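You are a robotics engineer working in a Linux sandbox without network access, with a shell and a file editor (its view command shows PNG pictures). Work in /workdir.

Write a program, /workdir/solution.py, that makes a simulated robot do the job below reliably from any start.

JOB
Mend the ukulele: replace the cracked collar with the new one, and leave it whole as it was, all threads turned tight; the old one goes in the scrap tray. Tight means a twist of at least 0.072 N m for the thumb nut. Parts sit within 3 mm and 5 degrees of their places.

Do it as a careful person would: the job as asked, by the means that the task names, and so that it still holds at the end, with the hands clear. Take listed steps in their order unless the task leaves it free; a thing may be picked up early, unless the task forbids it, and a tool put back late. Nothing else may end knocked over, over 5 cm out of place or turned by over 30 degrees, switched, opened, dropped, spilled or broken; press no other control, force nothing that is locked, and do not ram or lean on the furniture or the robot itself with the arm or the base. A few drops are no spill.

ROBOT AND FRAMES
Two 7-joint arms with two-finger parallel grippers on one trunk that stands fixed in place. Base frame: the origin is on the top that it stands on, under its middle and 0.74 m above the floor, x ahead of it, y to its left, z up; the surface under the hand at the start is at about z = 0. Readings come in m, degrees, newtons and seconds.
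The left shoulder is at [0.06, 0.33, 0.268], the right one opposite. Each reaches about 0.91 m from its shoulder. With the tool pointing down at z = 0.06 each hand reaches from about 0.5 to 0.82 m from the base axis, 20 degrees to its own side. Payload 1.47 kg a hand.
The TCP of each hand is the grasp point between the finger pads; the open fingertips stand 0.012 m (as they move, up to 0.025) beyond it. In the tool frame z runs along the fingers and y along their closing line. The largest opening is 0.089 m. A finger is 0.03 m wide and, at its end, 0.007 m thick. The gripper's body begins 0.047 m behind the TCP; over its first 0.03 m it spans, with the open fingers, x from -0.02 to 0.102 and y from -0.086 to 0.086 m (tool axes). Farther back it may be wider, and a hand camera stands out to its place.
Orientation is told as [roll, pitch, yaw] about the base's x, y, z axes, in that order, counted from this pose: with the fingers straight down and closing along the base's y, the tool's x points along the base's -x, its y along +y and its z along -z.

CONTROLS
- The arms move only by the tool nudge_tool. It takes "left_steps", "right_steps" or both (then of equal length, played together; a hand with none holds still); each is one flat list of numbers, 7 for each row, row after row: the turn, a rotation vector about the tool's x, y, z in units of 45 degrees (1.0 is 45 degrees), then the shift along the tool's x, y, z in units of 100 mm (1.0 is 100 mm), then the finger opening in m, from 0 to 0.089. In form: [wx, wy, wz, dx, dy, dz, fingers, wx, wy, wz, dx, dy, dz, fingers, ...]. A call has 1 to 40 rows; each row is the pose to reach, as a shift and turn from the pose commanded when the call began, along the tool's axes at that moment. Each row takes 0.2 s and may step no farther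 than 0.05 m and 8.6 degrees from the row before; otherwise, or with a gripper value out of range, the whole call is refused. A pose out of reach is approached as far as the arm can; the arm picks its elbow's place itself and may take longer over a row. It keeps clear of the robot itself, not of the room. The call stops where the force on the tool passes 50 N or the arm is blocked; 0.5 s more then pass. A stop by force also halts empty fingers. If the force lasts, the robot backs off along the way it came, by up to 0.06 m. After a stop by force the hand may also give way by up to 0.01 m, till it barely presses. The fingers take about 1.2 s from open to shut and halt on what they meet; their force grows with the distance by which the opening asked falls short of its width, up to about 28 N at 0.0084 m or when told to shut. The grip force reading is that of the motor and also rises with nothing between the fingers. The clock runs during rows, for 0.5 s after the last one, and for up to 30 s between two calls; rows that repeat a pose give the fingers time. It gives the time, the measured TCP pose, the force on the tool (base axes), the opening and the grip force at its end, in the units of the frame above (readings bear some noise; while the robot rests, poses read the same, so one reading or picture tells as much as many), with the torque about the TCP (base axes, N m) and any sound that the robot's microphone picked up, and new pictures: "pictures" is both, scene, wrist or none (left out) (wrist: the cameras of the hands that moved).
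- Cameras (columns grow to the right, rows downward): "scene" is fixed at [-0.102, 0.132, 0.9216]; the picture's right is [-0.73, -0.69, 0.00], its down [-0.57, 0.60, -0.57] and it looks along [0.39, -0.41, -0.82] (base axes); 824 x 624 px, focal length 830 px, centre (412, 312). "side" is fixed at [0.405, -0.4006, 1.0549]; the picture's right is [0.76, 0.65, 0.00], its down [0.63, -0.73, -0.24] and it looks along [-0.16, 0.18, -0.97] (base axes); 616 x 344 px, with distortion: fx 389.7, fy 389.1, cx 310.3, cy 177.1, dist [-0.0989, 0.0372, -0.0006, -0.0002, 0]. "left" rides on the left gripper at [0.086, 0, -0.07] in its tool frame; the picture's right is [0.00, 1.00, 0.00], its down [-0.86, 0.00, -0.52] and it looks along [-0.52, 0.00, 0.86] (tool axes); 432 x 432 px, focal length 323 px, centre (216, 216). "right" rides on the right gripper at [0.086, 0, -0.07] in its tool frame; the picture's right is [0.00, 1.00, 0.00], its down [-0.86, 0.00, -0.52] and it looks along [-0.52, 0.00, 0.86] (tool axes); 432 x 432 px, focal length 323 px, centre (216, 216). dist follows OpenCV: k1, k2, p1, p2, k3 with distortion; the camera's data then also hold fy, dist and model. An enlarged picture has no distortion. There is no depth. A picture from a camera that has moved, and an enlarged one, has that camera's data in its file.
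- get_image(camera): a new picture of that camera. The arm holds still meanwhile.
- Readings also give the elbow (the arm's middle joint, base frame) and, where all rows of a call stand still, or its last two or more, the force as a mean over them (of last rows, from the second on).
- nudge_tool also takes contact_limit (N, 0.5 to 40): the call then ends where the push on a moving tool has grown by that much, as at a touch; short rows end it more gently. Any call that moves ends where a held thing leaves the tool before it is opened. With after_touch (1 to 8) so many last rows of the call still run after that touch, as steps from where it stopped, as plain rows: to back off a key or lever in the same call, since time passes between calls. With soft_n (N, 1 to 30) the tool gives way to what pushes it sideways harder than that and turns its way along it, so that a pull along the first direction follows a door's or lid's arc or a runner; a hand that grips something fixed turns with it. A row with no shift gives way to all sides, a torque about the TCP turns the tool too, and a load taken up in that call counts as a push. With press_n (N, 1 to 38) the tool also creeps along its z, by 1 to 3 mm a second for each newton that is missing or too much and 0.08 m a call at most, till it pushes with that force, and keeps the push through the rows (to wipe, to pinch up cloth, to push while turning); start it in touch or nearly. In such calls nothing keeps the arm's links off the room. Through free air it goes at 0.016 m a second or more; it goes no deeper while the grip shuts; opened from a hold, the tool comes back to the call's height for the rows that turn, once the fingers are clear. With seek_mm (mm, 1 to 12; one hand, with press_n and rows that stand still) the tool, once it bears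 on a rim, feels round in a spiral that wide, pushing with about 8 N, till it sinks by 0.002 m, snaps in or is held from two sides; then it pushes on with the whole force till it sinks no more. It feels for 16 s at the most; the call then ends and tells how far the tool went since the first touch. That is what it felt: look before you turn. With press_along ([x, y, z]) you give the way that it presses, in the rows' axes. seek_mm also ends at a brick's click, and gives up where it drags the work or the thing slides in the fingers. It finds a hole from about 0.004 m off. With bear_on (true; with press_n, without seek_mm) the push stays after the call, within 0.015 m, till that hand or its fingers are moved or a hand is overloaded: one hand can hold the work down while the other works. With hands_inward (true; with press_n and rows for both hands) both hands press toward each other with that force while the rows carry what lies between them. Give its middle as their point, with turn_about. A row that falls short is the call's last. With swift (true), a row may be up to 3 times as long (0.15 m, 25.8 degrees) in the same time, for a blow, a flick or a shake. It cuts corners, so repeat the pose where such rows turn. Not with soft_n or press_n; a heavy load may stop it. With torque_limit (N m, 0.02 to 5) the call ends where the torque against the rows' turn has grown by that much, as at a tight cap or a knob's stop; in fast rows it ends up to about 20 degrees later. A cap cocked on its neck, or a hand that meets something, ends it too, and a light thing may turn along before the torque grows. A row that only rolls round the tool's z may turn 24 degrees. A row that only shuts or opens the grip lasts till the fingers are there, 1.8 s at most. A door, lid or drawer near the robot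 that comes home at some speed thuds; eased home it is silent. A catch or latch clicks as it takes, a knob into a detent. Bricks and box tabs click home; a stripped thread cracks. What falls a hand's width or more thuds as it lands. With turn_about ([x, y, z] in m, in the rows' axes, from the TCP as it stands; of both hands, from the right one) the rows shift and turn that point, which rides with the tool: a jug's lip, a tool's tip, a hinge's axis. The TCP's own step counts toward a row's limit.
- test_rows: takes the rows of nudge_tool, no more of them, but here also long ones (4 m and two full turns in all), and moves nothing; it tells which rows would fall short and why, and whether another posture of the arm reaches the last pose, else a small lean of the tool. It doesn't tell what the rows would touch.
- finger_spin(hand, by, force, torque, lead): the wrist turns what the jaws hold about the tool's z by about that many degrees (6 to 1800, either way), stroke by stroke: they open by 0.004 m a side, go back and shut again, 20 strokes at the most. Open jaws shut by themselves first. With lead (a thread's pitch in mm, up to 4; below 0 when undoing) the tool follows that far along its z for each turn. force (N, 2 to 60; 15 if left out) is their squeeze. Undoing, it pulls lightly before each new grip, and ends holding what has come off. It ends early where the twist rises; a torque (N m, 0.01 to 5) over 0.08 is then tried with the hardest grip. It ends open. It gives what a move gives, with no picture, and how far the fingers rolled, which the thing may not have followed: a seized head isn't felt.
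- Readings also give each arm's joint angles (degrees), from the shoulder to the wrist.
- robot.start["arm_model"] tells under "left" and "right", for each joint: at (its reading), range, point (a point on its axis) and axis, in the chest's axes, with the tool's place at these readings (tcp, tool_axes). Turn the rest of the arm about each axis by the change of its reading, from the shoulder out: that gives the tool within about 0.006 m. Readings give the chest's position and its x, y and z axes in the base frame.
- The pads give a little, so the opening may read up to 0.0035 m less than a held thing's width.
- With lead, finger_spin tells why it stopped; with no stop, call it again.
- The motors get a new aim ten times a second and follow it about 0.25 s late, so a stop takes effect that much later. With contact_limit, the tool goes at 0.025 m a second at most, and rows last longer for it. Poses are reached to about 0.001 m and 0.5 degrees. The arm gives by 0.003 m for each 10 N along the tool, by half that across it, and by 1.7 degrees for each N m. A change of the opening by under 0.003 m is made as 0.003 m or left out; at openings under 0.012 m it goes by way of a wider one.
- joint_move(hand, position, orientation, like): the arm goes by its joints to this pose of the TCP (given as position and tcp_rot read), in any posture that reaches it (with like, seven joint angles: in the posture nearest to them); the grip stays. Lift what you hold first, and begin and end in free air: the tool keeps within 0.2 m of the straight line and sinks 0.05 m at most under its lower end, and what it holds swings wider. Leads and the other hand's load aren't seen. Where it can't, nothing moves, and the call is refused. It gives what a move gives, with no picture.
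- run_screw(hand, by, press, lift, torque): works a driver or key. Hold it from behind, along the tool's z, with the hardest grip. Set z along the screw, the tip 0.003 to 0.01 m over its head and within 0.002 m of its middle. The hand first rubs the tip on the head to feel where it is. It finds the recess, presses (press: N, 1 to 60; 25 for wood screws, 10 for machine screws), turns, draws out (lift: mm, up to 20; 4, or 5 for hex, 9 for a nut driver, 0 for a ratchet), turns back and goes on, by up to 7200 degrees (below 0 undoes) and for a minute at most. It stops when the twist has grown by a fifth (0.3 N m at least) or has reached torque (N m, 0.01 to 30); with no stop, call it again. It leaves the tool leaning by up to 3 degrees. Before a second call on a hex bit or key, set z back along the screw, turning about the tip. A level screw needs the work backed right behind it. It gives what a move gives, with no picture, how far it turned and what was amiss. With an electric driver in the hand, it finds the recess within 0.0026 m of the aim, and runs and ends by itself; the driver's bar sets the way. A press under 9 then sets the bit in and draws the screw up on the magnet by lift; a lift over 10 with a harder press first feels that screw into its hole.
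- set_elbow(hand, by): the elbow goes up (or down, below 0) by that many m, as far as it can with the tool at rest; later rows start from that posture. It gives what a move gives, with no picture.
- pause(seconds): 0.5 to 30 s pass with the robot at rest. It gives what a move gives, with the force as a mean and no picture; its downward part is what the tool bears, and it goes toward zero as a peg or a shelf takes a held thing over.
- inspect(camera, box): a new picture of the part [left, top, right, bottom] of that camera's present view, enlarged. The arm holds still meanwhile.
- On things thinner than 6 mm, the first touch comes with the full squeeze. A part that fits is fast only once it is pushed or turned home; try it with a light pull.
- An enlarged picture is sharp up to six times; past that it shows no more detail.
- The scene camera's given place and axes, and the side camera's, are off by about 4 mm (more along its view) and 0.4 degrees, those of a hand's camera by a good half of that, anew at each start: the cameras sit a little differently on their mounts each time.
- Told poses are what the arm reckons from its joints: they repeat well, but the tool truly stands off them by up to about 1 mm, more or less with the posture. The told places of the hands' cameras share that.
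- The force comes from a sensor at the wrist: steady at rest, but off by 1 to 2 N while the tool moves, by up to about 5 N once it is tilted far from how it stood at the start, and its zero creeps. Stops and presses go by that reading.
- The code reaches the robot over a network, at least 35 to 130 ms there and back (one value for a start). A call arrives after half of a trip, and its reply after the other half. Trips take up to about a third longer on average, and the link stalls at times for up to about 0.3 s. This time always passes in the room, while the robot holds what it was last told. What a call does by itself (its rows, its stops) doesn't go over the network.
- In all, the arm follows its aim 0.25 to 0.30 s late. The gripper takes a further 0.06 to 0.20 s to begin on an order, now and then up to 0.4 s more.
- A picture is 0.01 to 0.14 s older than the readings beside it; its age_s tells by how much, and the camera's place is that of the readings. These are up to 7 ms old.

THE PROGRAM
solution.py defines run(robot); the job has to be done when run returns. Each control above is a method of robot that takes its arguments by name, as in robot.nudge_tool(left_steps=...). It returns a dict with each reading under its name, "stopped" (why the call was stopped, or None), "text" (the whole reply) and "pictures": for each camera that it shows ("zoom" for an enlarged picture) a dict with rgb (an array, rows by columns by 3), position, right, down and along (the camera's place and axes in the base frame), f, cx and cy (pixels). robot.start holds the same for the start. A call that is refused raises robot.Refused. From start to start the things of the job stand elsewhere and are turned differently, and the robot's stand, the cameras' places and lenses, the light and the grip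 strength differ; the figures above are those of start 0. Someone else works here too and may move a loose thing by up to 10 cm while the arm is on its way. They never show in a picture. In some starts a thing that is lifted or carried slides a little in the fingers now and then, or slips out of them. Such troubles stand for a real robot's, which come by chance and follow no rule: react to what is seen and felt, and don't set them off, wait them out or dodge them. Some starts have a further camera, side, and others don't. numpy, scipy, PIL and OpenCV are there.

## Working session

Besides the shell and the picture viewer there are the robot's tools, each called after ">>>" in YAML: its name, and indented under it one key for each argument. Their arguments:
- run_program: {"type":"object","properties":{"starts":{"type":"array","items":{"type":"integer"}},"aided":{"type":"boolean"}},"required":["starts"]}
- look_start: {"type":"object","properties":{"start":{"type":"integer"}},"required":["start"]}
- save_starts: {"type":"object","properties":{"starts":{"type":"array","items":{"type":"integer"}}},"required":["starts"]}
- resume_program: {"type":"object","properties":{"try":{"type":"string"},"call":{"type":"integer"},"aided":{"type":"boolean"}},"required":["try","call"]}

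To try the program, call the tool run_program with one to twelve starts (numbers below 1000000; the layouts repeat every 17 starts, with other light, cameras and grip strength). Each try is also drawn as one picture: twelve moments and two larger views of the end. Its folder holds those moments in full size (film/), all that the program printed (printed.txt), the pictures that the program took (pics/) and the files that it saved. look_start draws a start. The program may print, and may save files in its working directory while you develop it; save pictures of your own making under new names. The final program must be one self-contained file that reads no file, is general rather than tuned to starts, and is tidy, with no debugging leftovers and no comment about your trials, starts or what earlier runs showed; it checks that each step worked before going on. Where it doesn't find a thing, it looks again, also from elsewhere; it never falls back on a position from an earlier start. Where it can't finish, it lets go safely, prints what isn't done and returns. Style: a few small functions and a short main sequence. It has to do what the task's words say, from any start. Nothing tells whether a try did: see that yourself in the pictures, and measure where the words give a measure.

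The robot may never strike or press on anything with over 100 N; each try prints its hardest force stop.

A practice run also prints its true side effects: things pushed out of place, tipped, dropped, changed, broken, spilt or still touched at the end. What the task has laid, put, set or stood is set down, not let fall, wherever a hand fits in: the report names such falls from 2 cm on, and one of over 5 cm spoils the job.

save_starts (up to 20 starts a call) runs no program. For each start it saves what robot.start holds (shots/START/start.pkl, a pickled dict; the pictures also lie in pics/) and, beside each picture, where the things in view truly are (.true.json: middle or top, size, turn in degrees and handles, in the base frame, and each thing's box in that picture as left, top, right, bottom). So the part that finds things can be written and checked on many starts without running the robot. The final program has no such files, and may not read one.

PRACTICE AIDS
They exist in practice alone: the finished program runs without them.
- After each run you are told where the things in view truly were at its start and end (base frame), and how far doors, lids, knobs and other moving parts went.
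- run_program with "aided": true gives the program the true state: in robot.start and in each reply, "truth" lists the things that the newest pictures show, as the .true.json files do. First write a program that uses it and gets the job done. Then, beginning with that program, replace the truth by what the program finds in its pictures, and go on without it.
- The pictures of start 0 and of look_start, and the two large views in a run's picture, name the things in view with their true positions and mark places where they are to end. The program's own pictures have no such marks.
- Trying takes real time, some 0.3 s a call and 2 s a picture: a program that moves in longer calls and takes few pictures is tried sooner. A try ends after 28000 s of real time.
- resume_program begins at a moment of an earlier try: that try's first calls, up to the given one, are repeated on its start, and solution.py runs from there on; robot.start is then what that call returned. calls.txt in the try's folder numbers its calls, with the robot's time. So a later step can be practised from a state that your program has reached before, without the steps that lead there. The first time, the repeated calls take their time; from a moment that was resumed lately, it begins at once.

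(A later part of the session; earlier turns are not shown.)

View /workdir/view/m.png

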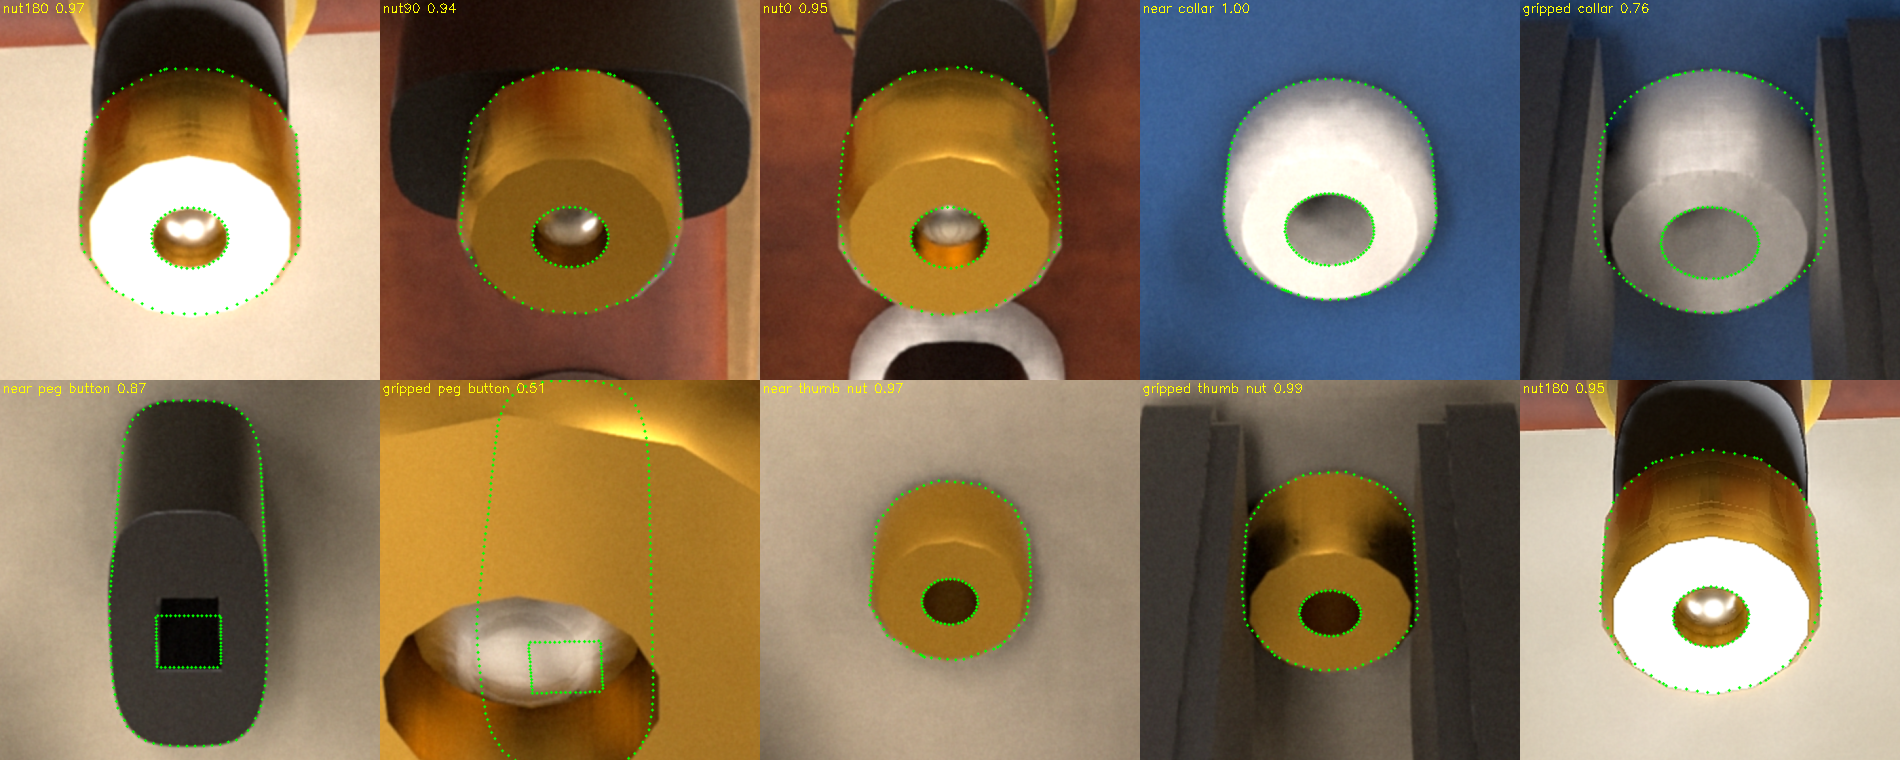

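```bash
cd /workdir && ls && cat lib0.py && cat ex12.py
```

```text
dims.py
ex1.py
ex10.py
ex11.py
ex12.py
ex2.py
ex3.py
ex4.py
ex5.py
ex6.py
ex7.py
ex8.py
ex9.py
fit0.py
lib0.py
mont.py
pics
runs
shots
show.py
solution.py
start0
summ.py
view
import numpy as np, cv2
from scipy.spatial.transform import Rotation as Rot
DOWN = np.diag([-1.0, 1.0, -1.0])
def rot(yaw=0, pitch=0, roll=0):
    return Rot.from_euler('z', yaw, degrees=True).as_matrix() @ Rot.from_euler('xy', [roll, pitch], degrees=True).as_matrix() @ DOWN
class Arm:
    def __init__(s, robot, side):
        s.r, s.side = robot, side
        s.take(robot.start); s.sync(); s.grip = min(0.089, s.gap + 0.0003)
    def take(s, d):
        s.d = d
        s.p = np.array(d[s.side + '_position'])
        s.R = Rot.from_euler('xyz', d[s.side + '_tcp_rot'], degrees=True).as_matrix() @ DOWN
        s.gap = d[s.side + '_finger_gap']
        return d
    def sync(s):
        s.cp, s.cR = s.p.copy(), s.R.copy()
    def rows(s, p, R, grip, step=0.04, turn=8.0, hold=0):
        dp = s.cR.T @ (np.array(p) - s.cp)
        w = Rot.from_matrix(s.cR.T @ R).as_rotvec(degrees=True)
        n = int(max(1, np.ceil(np.linalg.norm(dp) / step), np.ceil(np.linalg.norm(w) / turn)))
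        out = []
        for k in list(range(1, n + 1)) + [n] * hold:
            out += [*(w * k / n / 45), *(dp * k / n / 0.1), grip]
        return [float(v) for v in out]
    def go(s, p=None, R=None, grip=None, step=0.04, turn=8.0, hold=0, **kw):
        p = s.cp if p is None else np.array(p, float)
        R = s.cR if R is None else R
        if grip is not None: s.grip = grip
        d = s.take(s.r.nudge_tool(**{s.side + '_steps': s.rows(p, R, s.grip, step, turn, hold)}, **kw))
        s.cp, s.cR = p, R
        if d['stopped'] or 'press_n' in kw or 'out of reach' in d['text']: s.sync()
        return d
def turn_to(L, yaw):
    now = np.degrees(np.arctan2(-L.cR[0, 1], L.cR[1, 1]))
    j7 = L.d[L.side + '_joint angles'][6]
    dy = (yaw - now + 180) % 360 - 180
    if abs(j7 + dy) > 172: dy -= 360 * np.sign(dy)
    n = int(np.ceil(abs(dy) / 120 + 1e-9))
    for k in range(1, n + 1): L.go(R=rot(now + dy * k / n))
def project(c, P):
    d = np.asarray(P, float) - c['position']
    z = d @ c['along']
    return np.stack([c['cx'] + c['f'] * (d @ c['right']) / z, c['cy'] + c['f'] * (d @ c['down']) / z], -1)
def zoom(robot, cam, c, P, half):
    u, v = project(c, P)
    return robot.inspect(camera=cam, box=[int(u - half), int(v - half), int(u + half), int(v + half)])
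def short(d, tag='', side='left'):
    o = 'right_' if side == 'left' else 'left_'
    keep = [l.replace(side + '_', '') for l in d['text'].split('\n') if not l.startswith((o, 'chest', side + '_elbow', side + '_joint', side + ' joints'))]
    print(tag, ' | '.join(keep)[:700])
def truth(d, name):
    return [(t['centre'], t['yaw'], t['tilt']) for t in d.get('truth', []) if t['name'] == name]
def settle(L, p, R=None, tol=0.00015, verbose=True):
    p = np.array(p, float); R = L.cR if R is None else R
    es = []
    for k in range(5):
        e = p - L.p; w = Rot.from_matrix(R @ L.R.T)
        es.append(np.round(e * 1000, 1).tolist())
        if np.abs(e).max() < tol: break
        L.go(L.cp + e, w.as_matrix() @ L.cR, hold=2)
    if verbose: print('settle', es, L.d['left_tcp_rot'])
import pickle
LOG = open('log.txt', 'w'); SHOTS = []
def log(*a): print(*a, file=LOG, flush=True)
TIP = 0.0255
def snap(robot, L, tag, P=None, half=0.02):
    c0 = robot.start['pictures']['left']
    R0 = Rot.from_euler('xyz', robot.start['left_tcp_rot'], degrees=True).as_matrix() @ DOWN
    M = L.R @ R0.T
    c = dict(c0, position=L.p + M @ (c0['position'] - robot.start['left_position']), right=M @ c0['right'], down=M @ c0['down'], along=M @ c0['along'])
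    if P is None: box = [0, 0, 432, 432]
    else:
        u, v = project(c, P); h = max(36, half * c['f'] / ((np.array(P) - c['position']) @ c['along']))
        u, v = np.clip([u, v], h, 432 - h)
        box = [int(u - h), int(v - h), int(u + h), int(v + h)]
    d = robot.inspect(camera='left', box=box) if P is not None else robot.get_image(camera='left')
    pic = d['pictures']['zoom' if P is not None else 'left']
    SHOTS.append(dict(tag=tag, pic=pic, p=L.p.copy(), R=L.R.copy(), truth=d.get('truth'), P=P, gap=L.gap))
    return d
def near(d, name, p):
    q = sorted([t for t in d['truth'] if t['name'] == name], key=lambda t: np.linalg.norm(np.array(t['centre']) - p))
    return q[0] if q else None
def run(robot):
    try: job(robot)
    finally: pickle.dump(SHOTS, open('shots.pkl', 'wb'))
def job(robot):
    L = Arm(robot, 'left')
    robot.joint_move(hand='right', position=[0.32, -0.71, 0.35], orientation=[0, 0, 35], like=[-55, 0, 0, 115, 0, 85, 90])
    L.go([0.3, -0.05, 0.33], rot(0, 31), grip=0.089); d = snap(robot, L, 'survey')
    T = {t['name']: t for t in d['truth']}
    c = np.array(T['cracked collar']['centre']); yaw = T['cracked collar']['yaw'] + 90; R = rot(yaw)
    nuts = np.array([t['centre'] for t in d['truth'] if t['name'] == 'thumb nut']); mid = nuts.mean(0)
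    new = np.array([t for t in d['truth'] if t['name'] == 'collar' and t['centre'][2] < 0.02][0]['centre']); scrap = np.array(T['koa scrap']['top'])
    u = -R[:, 1]
    free = [np.array([x, y, 0]) for x in np.arange(0.15, 0.38, 0.01) for y in np.arange(-0.25, 0.12, 0.01)]
    def ok(p):
        r = p - mid; a = r @ u
        return np.linalg.norm((p - new)[:2]) > 0.1 and np.linalg.norm((p - scrap)[:2]) > 0.1 and (abs(r @ R[:, 0]) > 0.085 or a < -0.11) and np.linalg.norm(p[:2] - [0.06, -0.33]) > 0.2
    free = sorted(filter(ok, free), key=lambda p: np.linalg.norm(p - c)); s1 = free[0]; s2 = [p for p in free if np.linalg.norm(p - s1) > 0.05][0]
    L.go([mid[0], mid[1], 0.16], R)
    for y in (0, 90, 180):
        turn_to(L, yaw + y); L.go(np.array([mid[0], mid[1], 0.135]) - 0.01 * L.cR[:, 0], hold=1); snap(robot, L, f'head{y}', mid, 0.05)
    for y in (180, 90, 0):
        L.go([c[0], c[1], 0.115], grip=0.04); turn_to(L, yaw + y); L.go(hold=1); snap(robot, L, f'nut{y}', [c[0], c[1], 0.075], 0.018)
    L.go([c[0], c[1], 0.0965], grip=0.028, step=0.005, hold=1)
    for k in range(5):
        d = L.take(robot.finger_spin(hand='left', by=-1800, lead=-0.7, force=30)); L.sync(); log('undo', d['fingers rolled'], d['stopped'], L.p, d['left_tcp_rot'], L.gap)
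        if d['stopped']: break
    L.grip = 0
    def inhand(tag, name):
        P = L.p + L.R[:, 2] * 0.018
        d = snap(robot, L, tag + ' ' + name, P, 0.022); t = near(d, name, P)
        log('  hand', tag, name, t and (np.round(L.R.T @ (t['centre'] - L.p) * 1000, 1), round(t['yaw'] - L.d['left_tcp_rot'][2]) % 360, t['tilt']), L.gap, L.d['left_grip_force'], L.d['stopped'])
        if L.gap < 0.005: snap(robot, L, 'lost'); L.go([0.3, -0.05, 0.33], rot(0, 31), grip=0.089); snap(robot, L, 'lostsurvey'); raise SystemExit
    def mv(*a, **k):
        d = L.go(*a, **k)
        if d['stopped'] and 'contact_limit' not in k: log('STOP', d['stopped'], L.p)
        if 'sound' in d['text']: log([l for l in d['text'].split('\n') if 'sound' in l])
        return d
    def lay(name, p, z):
        inhand('gripped', name)
        mv([*L.cp[:2], 0.125], step=0.01); turn_to(L, yaw); inhand('lifted', name)
        mv([*p[:2], 0.125], R); mv([*p[:2], z + 0.045]); inhand('carried', name)
        d = mv([*p[:2], z + 0.02], step=0.002, contact_limit=2); log('laid', L.p, d['stopped'][:40])
        mv(grip=L.gap + 0.012, hold=2); mv([*p[:2], 0.125], R)
    lay('thumb nut', s1, 0)
    for name, z, p, zz in (('peg button', 0.052, s2, 0), ('cracked collar', 0.042, scrap, 0.004)):
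        mv([c[0], c[1], 0.125], R, grip=0.034); snap(robot, L, 'peg ' + name, [c[0], c[1], 0.06], 0.025)
        mv([c[0], c[1], z + TIP + 0.002], step=0.01, hold=1); mv(grip=0, hold=3)
        lay(name, p, zz)
    for name, p, z, seat in (('collar', new, 0.004, 0.042), ('peg button', s2, 0, 0.052), ('thumb nut', s1, 0, 0.0735)):
        p = np.array([p[0], p[1], z + 0.005])
        for k in range(4):
            mv([*p[:2], 0.125], R, grip=0.04); d = snap(robot, L, 'far ' + name)
            mv([*p[:2], 0.06]); robot.pause(seconds=0.5); d = snap(robot, L, 'near ' + name, p, 0.025)
            t = near(robot.get_image(camera='left'), name, p)
            if t is None or t['centre'][2] > 0.02 or np.linalg.norm(t['centre'][:2] - p[:2]) > 0.01:
                mv([*p[:2], 0.125]); mv([0.3, -0.05, 0.33], rot(0, 31), grip=0.089); t = near(snap(robot, L, 'resurvey'), name, p); log('MOVED', name, p, t)
                mv([0.3, -0.05, 0.2], R); p = np.array(t['centre']); continue
            break
        p = np.array(t['centre'])
        mv([*p[:2], z + TIP + 0.002], rot(yaw if name != 'peg button' else t['yaw'] + 90), step=0.01, hold=1); mv(grip=0, hold=3); inhand('gripped', name)
        mv([*p[:2], 0.125]); inhand('lifted', name)
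        mv([c[0], c[1], 0.125], R); mv([c[0], c[1], 0.112], hold=1); inhand('carried', name)
        d = mv([c[0], c[1], seat + TIP - 0.003], step=0.002, contact_limit=4); log('insert', name, round((L.p[2] - TIP - seat) * 1000, 1), d['left_force'])
        inhand('seated', name)
        if name != 'thumb nut': mv(grip=0.03, hold=2); mv([c[0], c[1], 0.125], R)
    for k in range(5):
        d = L.take(robot.finger_spin(hand='left', by=1800, lead=0.7, force=20, torque=0.115)); L.sync(); log('tighten', d['fingers rolled'], d['stopped'], L.p, d['left_tcp_rot'], L.gap)
        if d['stopped']: break
    L.grip = 0.03; mv([c[0], c[1], 0.125]); turn_to(L, yaw); d = snap(robot, L, 'end', [c[0], c[1], 0.06], 0.025)
    log('END', [near(d, n, c) for n in ('collar', 'peg button', 'thumb nut')], L.d['time_s'])
```

```bash
cd /workdir && cat fit0.py && cat dims.py && cat show.py && cat mont.py && cat summ.py && ls runs shots
```

```text
import numpy as np, cv2, pickle
from scipy.ndimage import map_coordinates
from scipy.optimize import least_squares
from scipy.spatial.transform import Rotation as Rot
def project(cam, P):
    d = np.asarray(P, float) - cam['position']
    return np.stack([d @ cam['right'], d @ cam['down']], -1) * cam['f'] / (d @ cam['along'])[..., None] + [cam['cx'], cam['cy']]
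def ring(a, b, z, n, power=2.0, phase=0.0):
    t = (np.arange(n) + phase) * 2 * np.pi / n
    c, s = np.cos(t), np.sin(t)
    r = (np.abs(c) ** power + np.abs(s) ** power) ** (-1 / power)
    return np.column_stack([a * r * c, b * r * s, np.full(n, z)])
def shape(kind, v):
    if kind == 'button':
        a, b, h, hole, power = v[:5]; c = 0.0
        body = np.vstack([ring(a, b, z, 32, power) for z in (-h / 2, h / 2)]); hl = ring(hole * 2 ** .5, hole * 2 ** .5, h / 2, 4, phase=0.5)
    else:
        a, c, h, hole, cz = v[:5]; n = 12 if kind == 'nut' else 36
        body = np.vstack([ring(r, r, s * z, n) for s in (-1, 1) for r, z in ((a, h / 2 - cz), (a - c, h / 2))]); hl = ring(hole, hole, h / 2, 24)
    return body / 1000, hl / 1000
def samples(body, hole, cam, centre, turn, step=0.0007):
    px = project(cam, centre + body @ turn.T)
    hull = cv2.convexHull(px.astype(np.float32), returnPoints=False).ravel()
    allp = np.vstack([body, hole]); out = []
    for loop in (hull, len(body) + np.arange(len(hole))):
        nxt = np.roll(loop, -1); L = np.linalg.norm(allp[nxt] - allp[loop], axis=1); cum = np.concatenate([[0], np.cumsum(L)])
        s = np.arange(step / 2, cum[-1], step if loop is hull else step / 2); k = np.searchsorted(cum, s) - 1
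        out.append(np.column_stack([loop[k], nxt[k], (s - cum[k]) / L[k]]))
    return np.vstack(out)
def pts(body, hole, S):
    allp = np.vstack([body, hole]); i, j, w = S[:, 0].astype(int), S[:, 1].astype(int), S[:, 2:]
    return allp[i] * (1 - w) + allp[j] * w, allp[j] - allp[i]
def tensor(cam, sigma):
    im = cv2.GaussianBlur(np.log(cam['rgb'].astype(np.float32) + 25), (0, 0), sigma)
    gx, gy = cv2.Sobel(im, -1, 1, 0) * sigma / 8, cv2.Sobel(im, -1, 0, 1) * sigma / 8
    return [(a * b).mean(-1) for a, b in ((gx, gx), (gx, gy), (gy, gy))]
def normals(cam, X, T):
    d = project(cam, X + T * 0.01) - project(cam, X); d /= np.linalg.norm(d, axis=1, keepdims=True)
    return d[:, ::-1] * [1, -1]
def coarse(cam, body, hole, centre, turns, reach):
    scale = cam['f'] / ((centre - cam['position']) @ cam['along'])
    xx, xy, yy = tensor(cam, max(1, 0.0003 * scale)); norm = xx + yy + 0.012 ** 2
    A, B = (xx - yy) / norm, 2 * xy / norm
    g = np.arange(-reach, reach + 1e-9, 0.0003); sh = np.stack(np.meshgrid(g, g, [0.]), -1).reshape(-1, 3)
    off = project(cam, centre + sh) - project(cam, centre); best = (-1,)
    for turn in turns:
        P, T = pts(body, hole, samples(body, hole, cam, centre, turn)); X = centre + P @ turn.T; n = normals(cam, X, T @ turn.T)
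        q = np.clip((project(cam, X)[None] + off[:, None]).astype(int), 0, 431)
        sc = (A[q[..., 1], q[..., 0]] * (n[:, 0] ** 2 - n[:, 1] ** 2) + B[q[..., 1], q[..., 0]] * 2 * n[:, 0] * n[:, 1]).mean(1)
        k = sc.argmax()
        if sc[k] > best[0]: best = (sc[k], centre + sh[k], turn)
    return best
def edges(cam, J, X, n, reach):
    s = np.linspace(-reach, reach, 25); q = project(cam, X)[:, None] + s[None, :, None] * n[:, None] - 0.5
    xx, xy, yy = [map_coordinates(j, [q[..., 1], q[..., 0]], order=1) for j in J]
    m = np.sqrt(np.maximum(0, xx * n[:, :1] ** 2 + 2 * xy * n[:, :1] * n[:, 1:] + yy * n[:, 1:] ** 2))
    k = m.argmax(1); ok = (k > 0) & (k < 24) & (m.max(1) > 0.008); k = np.clip(k, 1, 23); r = np.arange(len(k))
    a, b, c = m[r, k - 1], m[r, k], m[r, k + 1]
    return project(cam, X) + (s[k] + (s[1] - s[0]) * 0.5 * (a - c) / np.minimum(a - 2 * b + c, -1e-9))[:, None] * n, ok
from fit0 import *
import sys
from show import sheet
D = {'nut': [7.0, 0.9, 9, 2.25, 0.9], 'collar': [9, 1.4, 10, 3.75, 1.4], 'button': [11.5, 6.2, 17, 2.9, 3.2]}
NAME = {'nut': 'thumb nut', 'collar': 'collar', 'button': 'peg button'}
obs = []
runs = [1, 3, 5, 6, 8, 12]
for ri, r in enumerate(runs):
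    for s in pickle.load(open(f'runs/016_start{r}/shots.pkl', 'rb')):
        for kind, name in NAME.items():
            if s['tag'] in ('near ' + name, 'gripped ' + name) or (kind == 'nut' and s['tag'] in ('nut0', 'nut90', 'nut180')):
                q = sorted([t for t in s['truth'] if t['name'] == name], key=lambda t: np.linalg.norm(np.array(t['centre']) - s['P']))
                if not q or np.linalg.norm(np.array(q[0]['centre']) - s['P']) > 0.012: continue
                t = q[0]; z = {0.005: 0.0045, 0.009: 0.0085 if kind == 'button' else 0.009, 0.073: 0.0734}.get(t['centre'][2])
                if z is None: continue
                obs.append(dict(ri=ri, kind=kind, s=s, c=np.array([*t['centre'][:2], z]), t=np.array(t['centre']), yaw=t['yaw']))
for o in obs:
    body, hole = shape(o['kind'], D[o['kind']]); cam = o['s']['pic']
    turns = [Rot.from_euler('z', y, degrees=True).as_matrix() for y in {'nut': range(0, 30, 6), 'collar': [0], 'button': [o['yaw'] + 90]}[o['kind']]]
    sc, c, turn = coarse(cam, body, hole, o['c'], turns, 0.006); o.update(sc=sc, c=c, a=np.arctan2(turn[1, 0], turn[0, 0]), J=tensor(cam, 1.3))
print([(o['kind'][0], round(float(o['sc']), 2)) for o in obs])
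kinds = list(D); tz = np.zeros(len(runs))
def unpack(x): return {k: x[5 * i:5 * i + 5] for i, k in enumerate(kinds)}, x[15:15 + len(runs)] / 1000, x[15 + len(runs):].reshape(-1, 3)
x = np.concatenate([*D.values(), tz, *[[o['c'][0] * 1000, o['c'][1] * 1000, o['a'] * 10] for o in obs]]); x0 = x.copy()
def place(o, d, tz, p):
    body, hole = shape(o['kind'], d[o['kind']]); return body, hole, np.array([p[0] / 1000, p[1] / 1000, o['c'][2] + tz[o['ri']]]), Rot.from_euler('z', p[2] / 10).as_matrix()
for it, reach in enumerate((0.7, 0.5, 0.4, 0.3)):
    d, tz, ps = unpack(x)
    for o, p in zip(obs, ps):
        body, hole, c, turn = place(o, d, tz, p); cam = o['s']['pic']; S = samples(body, hole, cam, c, turn); P, T = pts(body, hole, S); X = c + P @ turn.T
        o['scale'] = cam['f'] / ((c - cam['position']) @ cam['along']) / 1000
        n = normals(cam, X, T @ turn.T); q, ok = edges(cam, o['J'], X, n, reach * o['scale']); o.update(S=S[ok], n=n[ok], q=q[ok], frac=ok.mean())
    def res(x):
        d, tz, ps = unpack(x); out = [(x - x0) * 0.02, (np.array([d['nut'][2] - 9, d['collar'][2] - 10, d['button'][2] - 17])) * 0.3]
        for o, p in zip(obs, ps):
            body, hole, c, turn = place(o, d, tz, p); P, _ = pts(body, hole, o['S'])
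            out.append(((project(o['s']['pic'], c + P @ turn.T) - o['q']) * o['n']).sum(1) / o['scale'])
        return np.concatenate(out)
    r = least_squares(res, x, loss='soft_l1', f_scale=0.05, max_nfev=8); x = r.x; d, tz, ps = unpack(x)
    print({k: np.round(v, 2).tolist() for k, v in d.items()}, np.round(tz * 1000, 1), np.median(np.abs(r.fun)).round(3))
items = []
for o, p in zip(obs, ps):
    if o['ri'] in (0, 4):
        body, hole, c, turn = place(o, d, tz, p); cam = o['s']['pic']; P, _ = pts(body, hole, samples(body, hole, cam, c, turn)); im = np.clip(cam['rgb'] * 1.5, 0, 255).astype(np.uint8)
        im = cv2.resize(im, None, fx=2, fy=2)
        for u in project(cam, c + P @ turn.T): cv2.circle(im, (int(u[0] * 2), int(u[1] * 2)), 2, (0, 255, 0), -1)
        u = (project(cam, c) * 2).astype(int).clip(280, 584); items.append((o['s']['tag'] + ' %.2f' % o['frac'], im[u[1] - 280:u[1] + 280, u[0] - 280:u[0] + 280]))
sheet(items[:10], 'view/m.png', 5, 380)
for o, p in zip(obs, ps):
    if o['ri'] in (0, 4): print(o['ri'], o['s']['tag'], np.round(p[:2] - o['t'][:2] * 1000, 1))
import sys,pickle,cv2,numpy as np
def sheet(items,out,cols,size):
    ims=[]
    for lab,rgb in items:
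        im=cv2.resize(np.ascontiguousarray(rgb[...,::-1]),(size,size),interpolation=cv2.INTER_AREA); cv2.putText(im,lab,(2,12),0,0.42,(0,255,255),1); ims.append(im)
    while len(ims)%cols: ims.append(np.zeros_like(ims[0]))
    cv2.imwrite(out,np.vstack([np.hstack(ims[i:i+cols]) for i in range(0,len(ims),cols)]))
if __name__=='__main__':
    tags=sys.argv[1].split(','); items=[]
    for r in sys.argv[2:]:
        S=pickle.load(open(r+'/shots.pkl','rb'))
        for t in tags:
            m=[s for s in S if s['tag']==t]
            items.append((r[-7:]+' '+t,m[-1]['pic']['rgb'] if m else np.zeros((9,9,3),np.uint8)))
    sheet(items,'view/m.png',len(tags),1800//len(tags))
import sys,cv2,numpy as np
out=sys.argv[1]; cols=int(sys.argv[2]); size=int(sys.argv[3]); fs=sys.argv[4:]
ims=[]
for f in fs:
    im=cv2.imread(f); s=size/max(im.shape[:2]); im=cv2.resize(im,None,fx=s,fy=s,interpolation=cv2.INTER_AREA if s<1 else cv2.INTER_CUBIC)
    c=np.zeros((size,size,3),np.uint8); c[:im.shape[0],:im.shape[1]]=im[:size,:size]
    cv2.putText(c,'/'.join(f.split('/')[-3::2])[-30:],(3,14),0,0.45,(0,255,255),1); ims.append(c)
while len(ims)%cols: ims.append(np.zeros_like(ims[0]))
cv2.imwrite(out,np.vstack([np.hstack(ims[i:i+cols]) for i in range(0,len(ims),cols)]))
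import json,pickle,glob,sys
for i in (map(int,sys.argv[1:])):
    d=pickle.load(open(f'shots/{i}/start.pkl','rb'))
    th={}
    for f in glob.glob(f'shots/{i}/pics/*.true.json'):
        for t in json.load(open(f))['things']:
            p=t.get('centre',t.get('top'))
            th[(t['name'],tuple(p))]=t
    print('==',i,list(d['pictures']),'L',d['left_position'],d['left_tcp_rot'],'R',d['right_position'],d['right_tcp_rot'], 'cam',d['pictures']['scene']['position'])
    seen=set()
    for (n,p),t in sorted(th.items()):
        if n in('peg button','thumb nut') and n in seen: continue
        if n=='collar' and p[2]>0.03:
            if 'c' in seen: continue
            seen.add('c')
        seen.add(n)
        print('   ',n,p,t['size'],t['yaw'],t.get('foot_top_z',''))
runs:
002_start4
003_start4
004_start4
005_start4
006_start4
007_start4
008_start4
009_start4
010_start4
011_start4
012_start4
013_start4
015_start0
015_start12
016_start0
016_start1
016_start12
016_start2
016_start3
016_start5
016_start6
016_start8

shots:
0
1
10
1000
11
12
13
14
15
16
17
18
19
2
20
2001
21
22
23
24
25
26
27
28
29
3
3002
4
40003
5
500004
6
600005
7
777777
8
9
```

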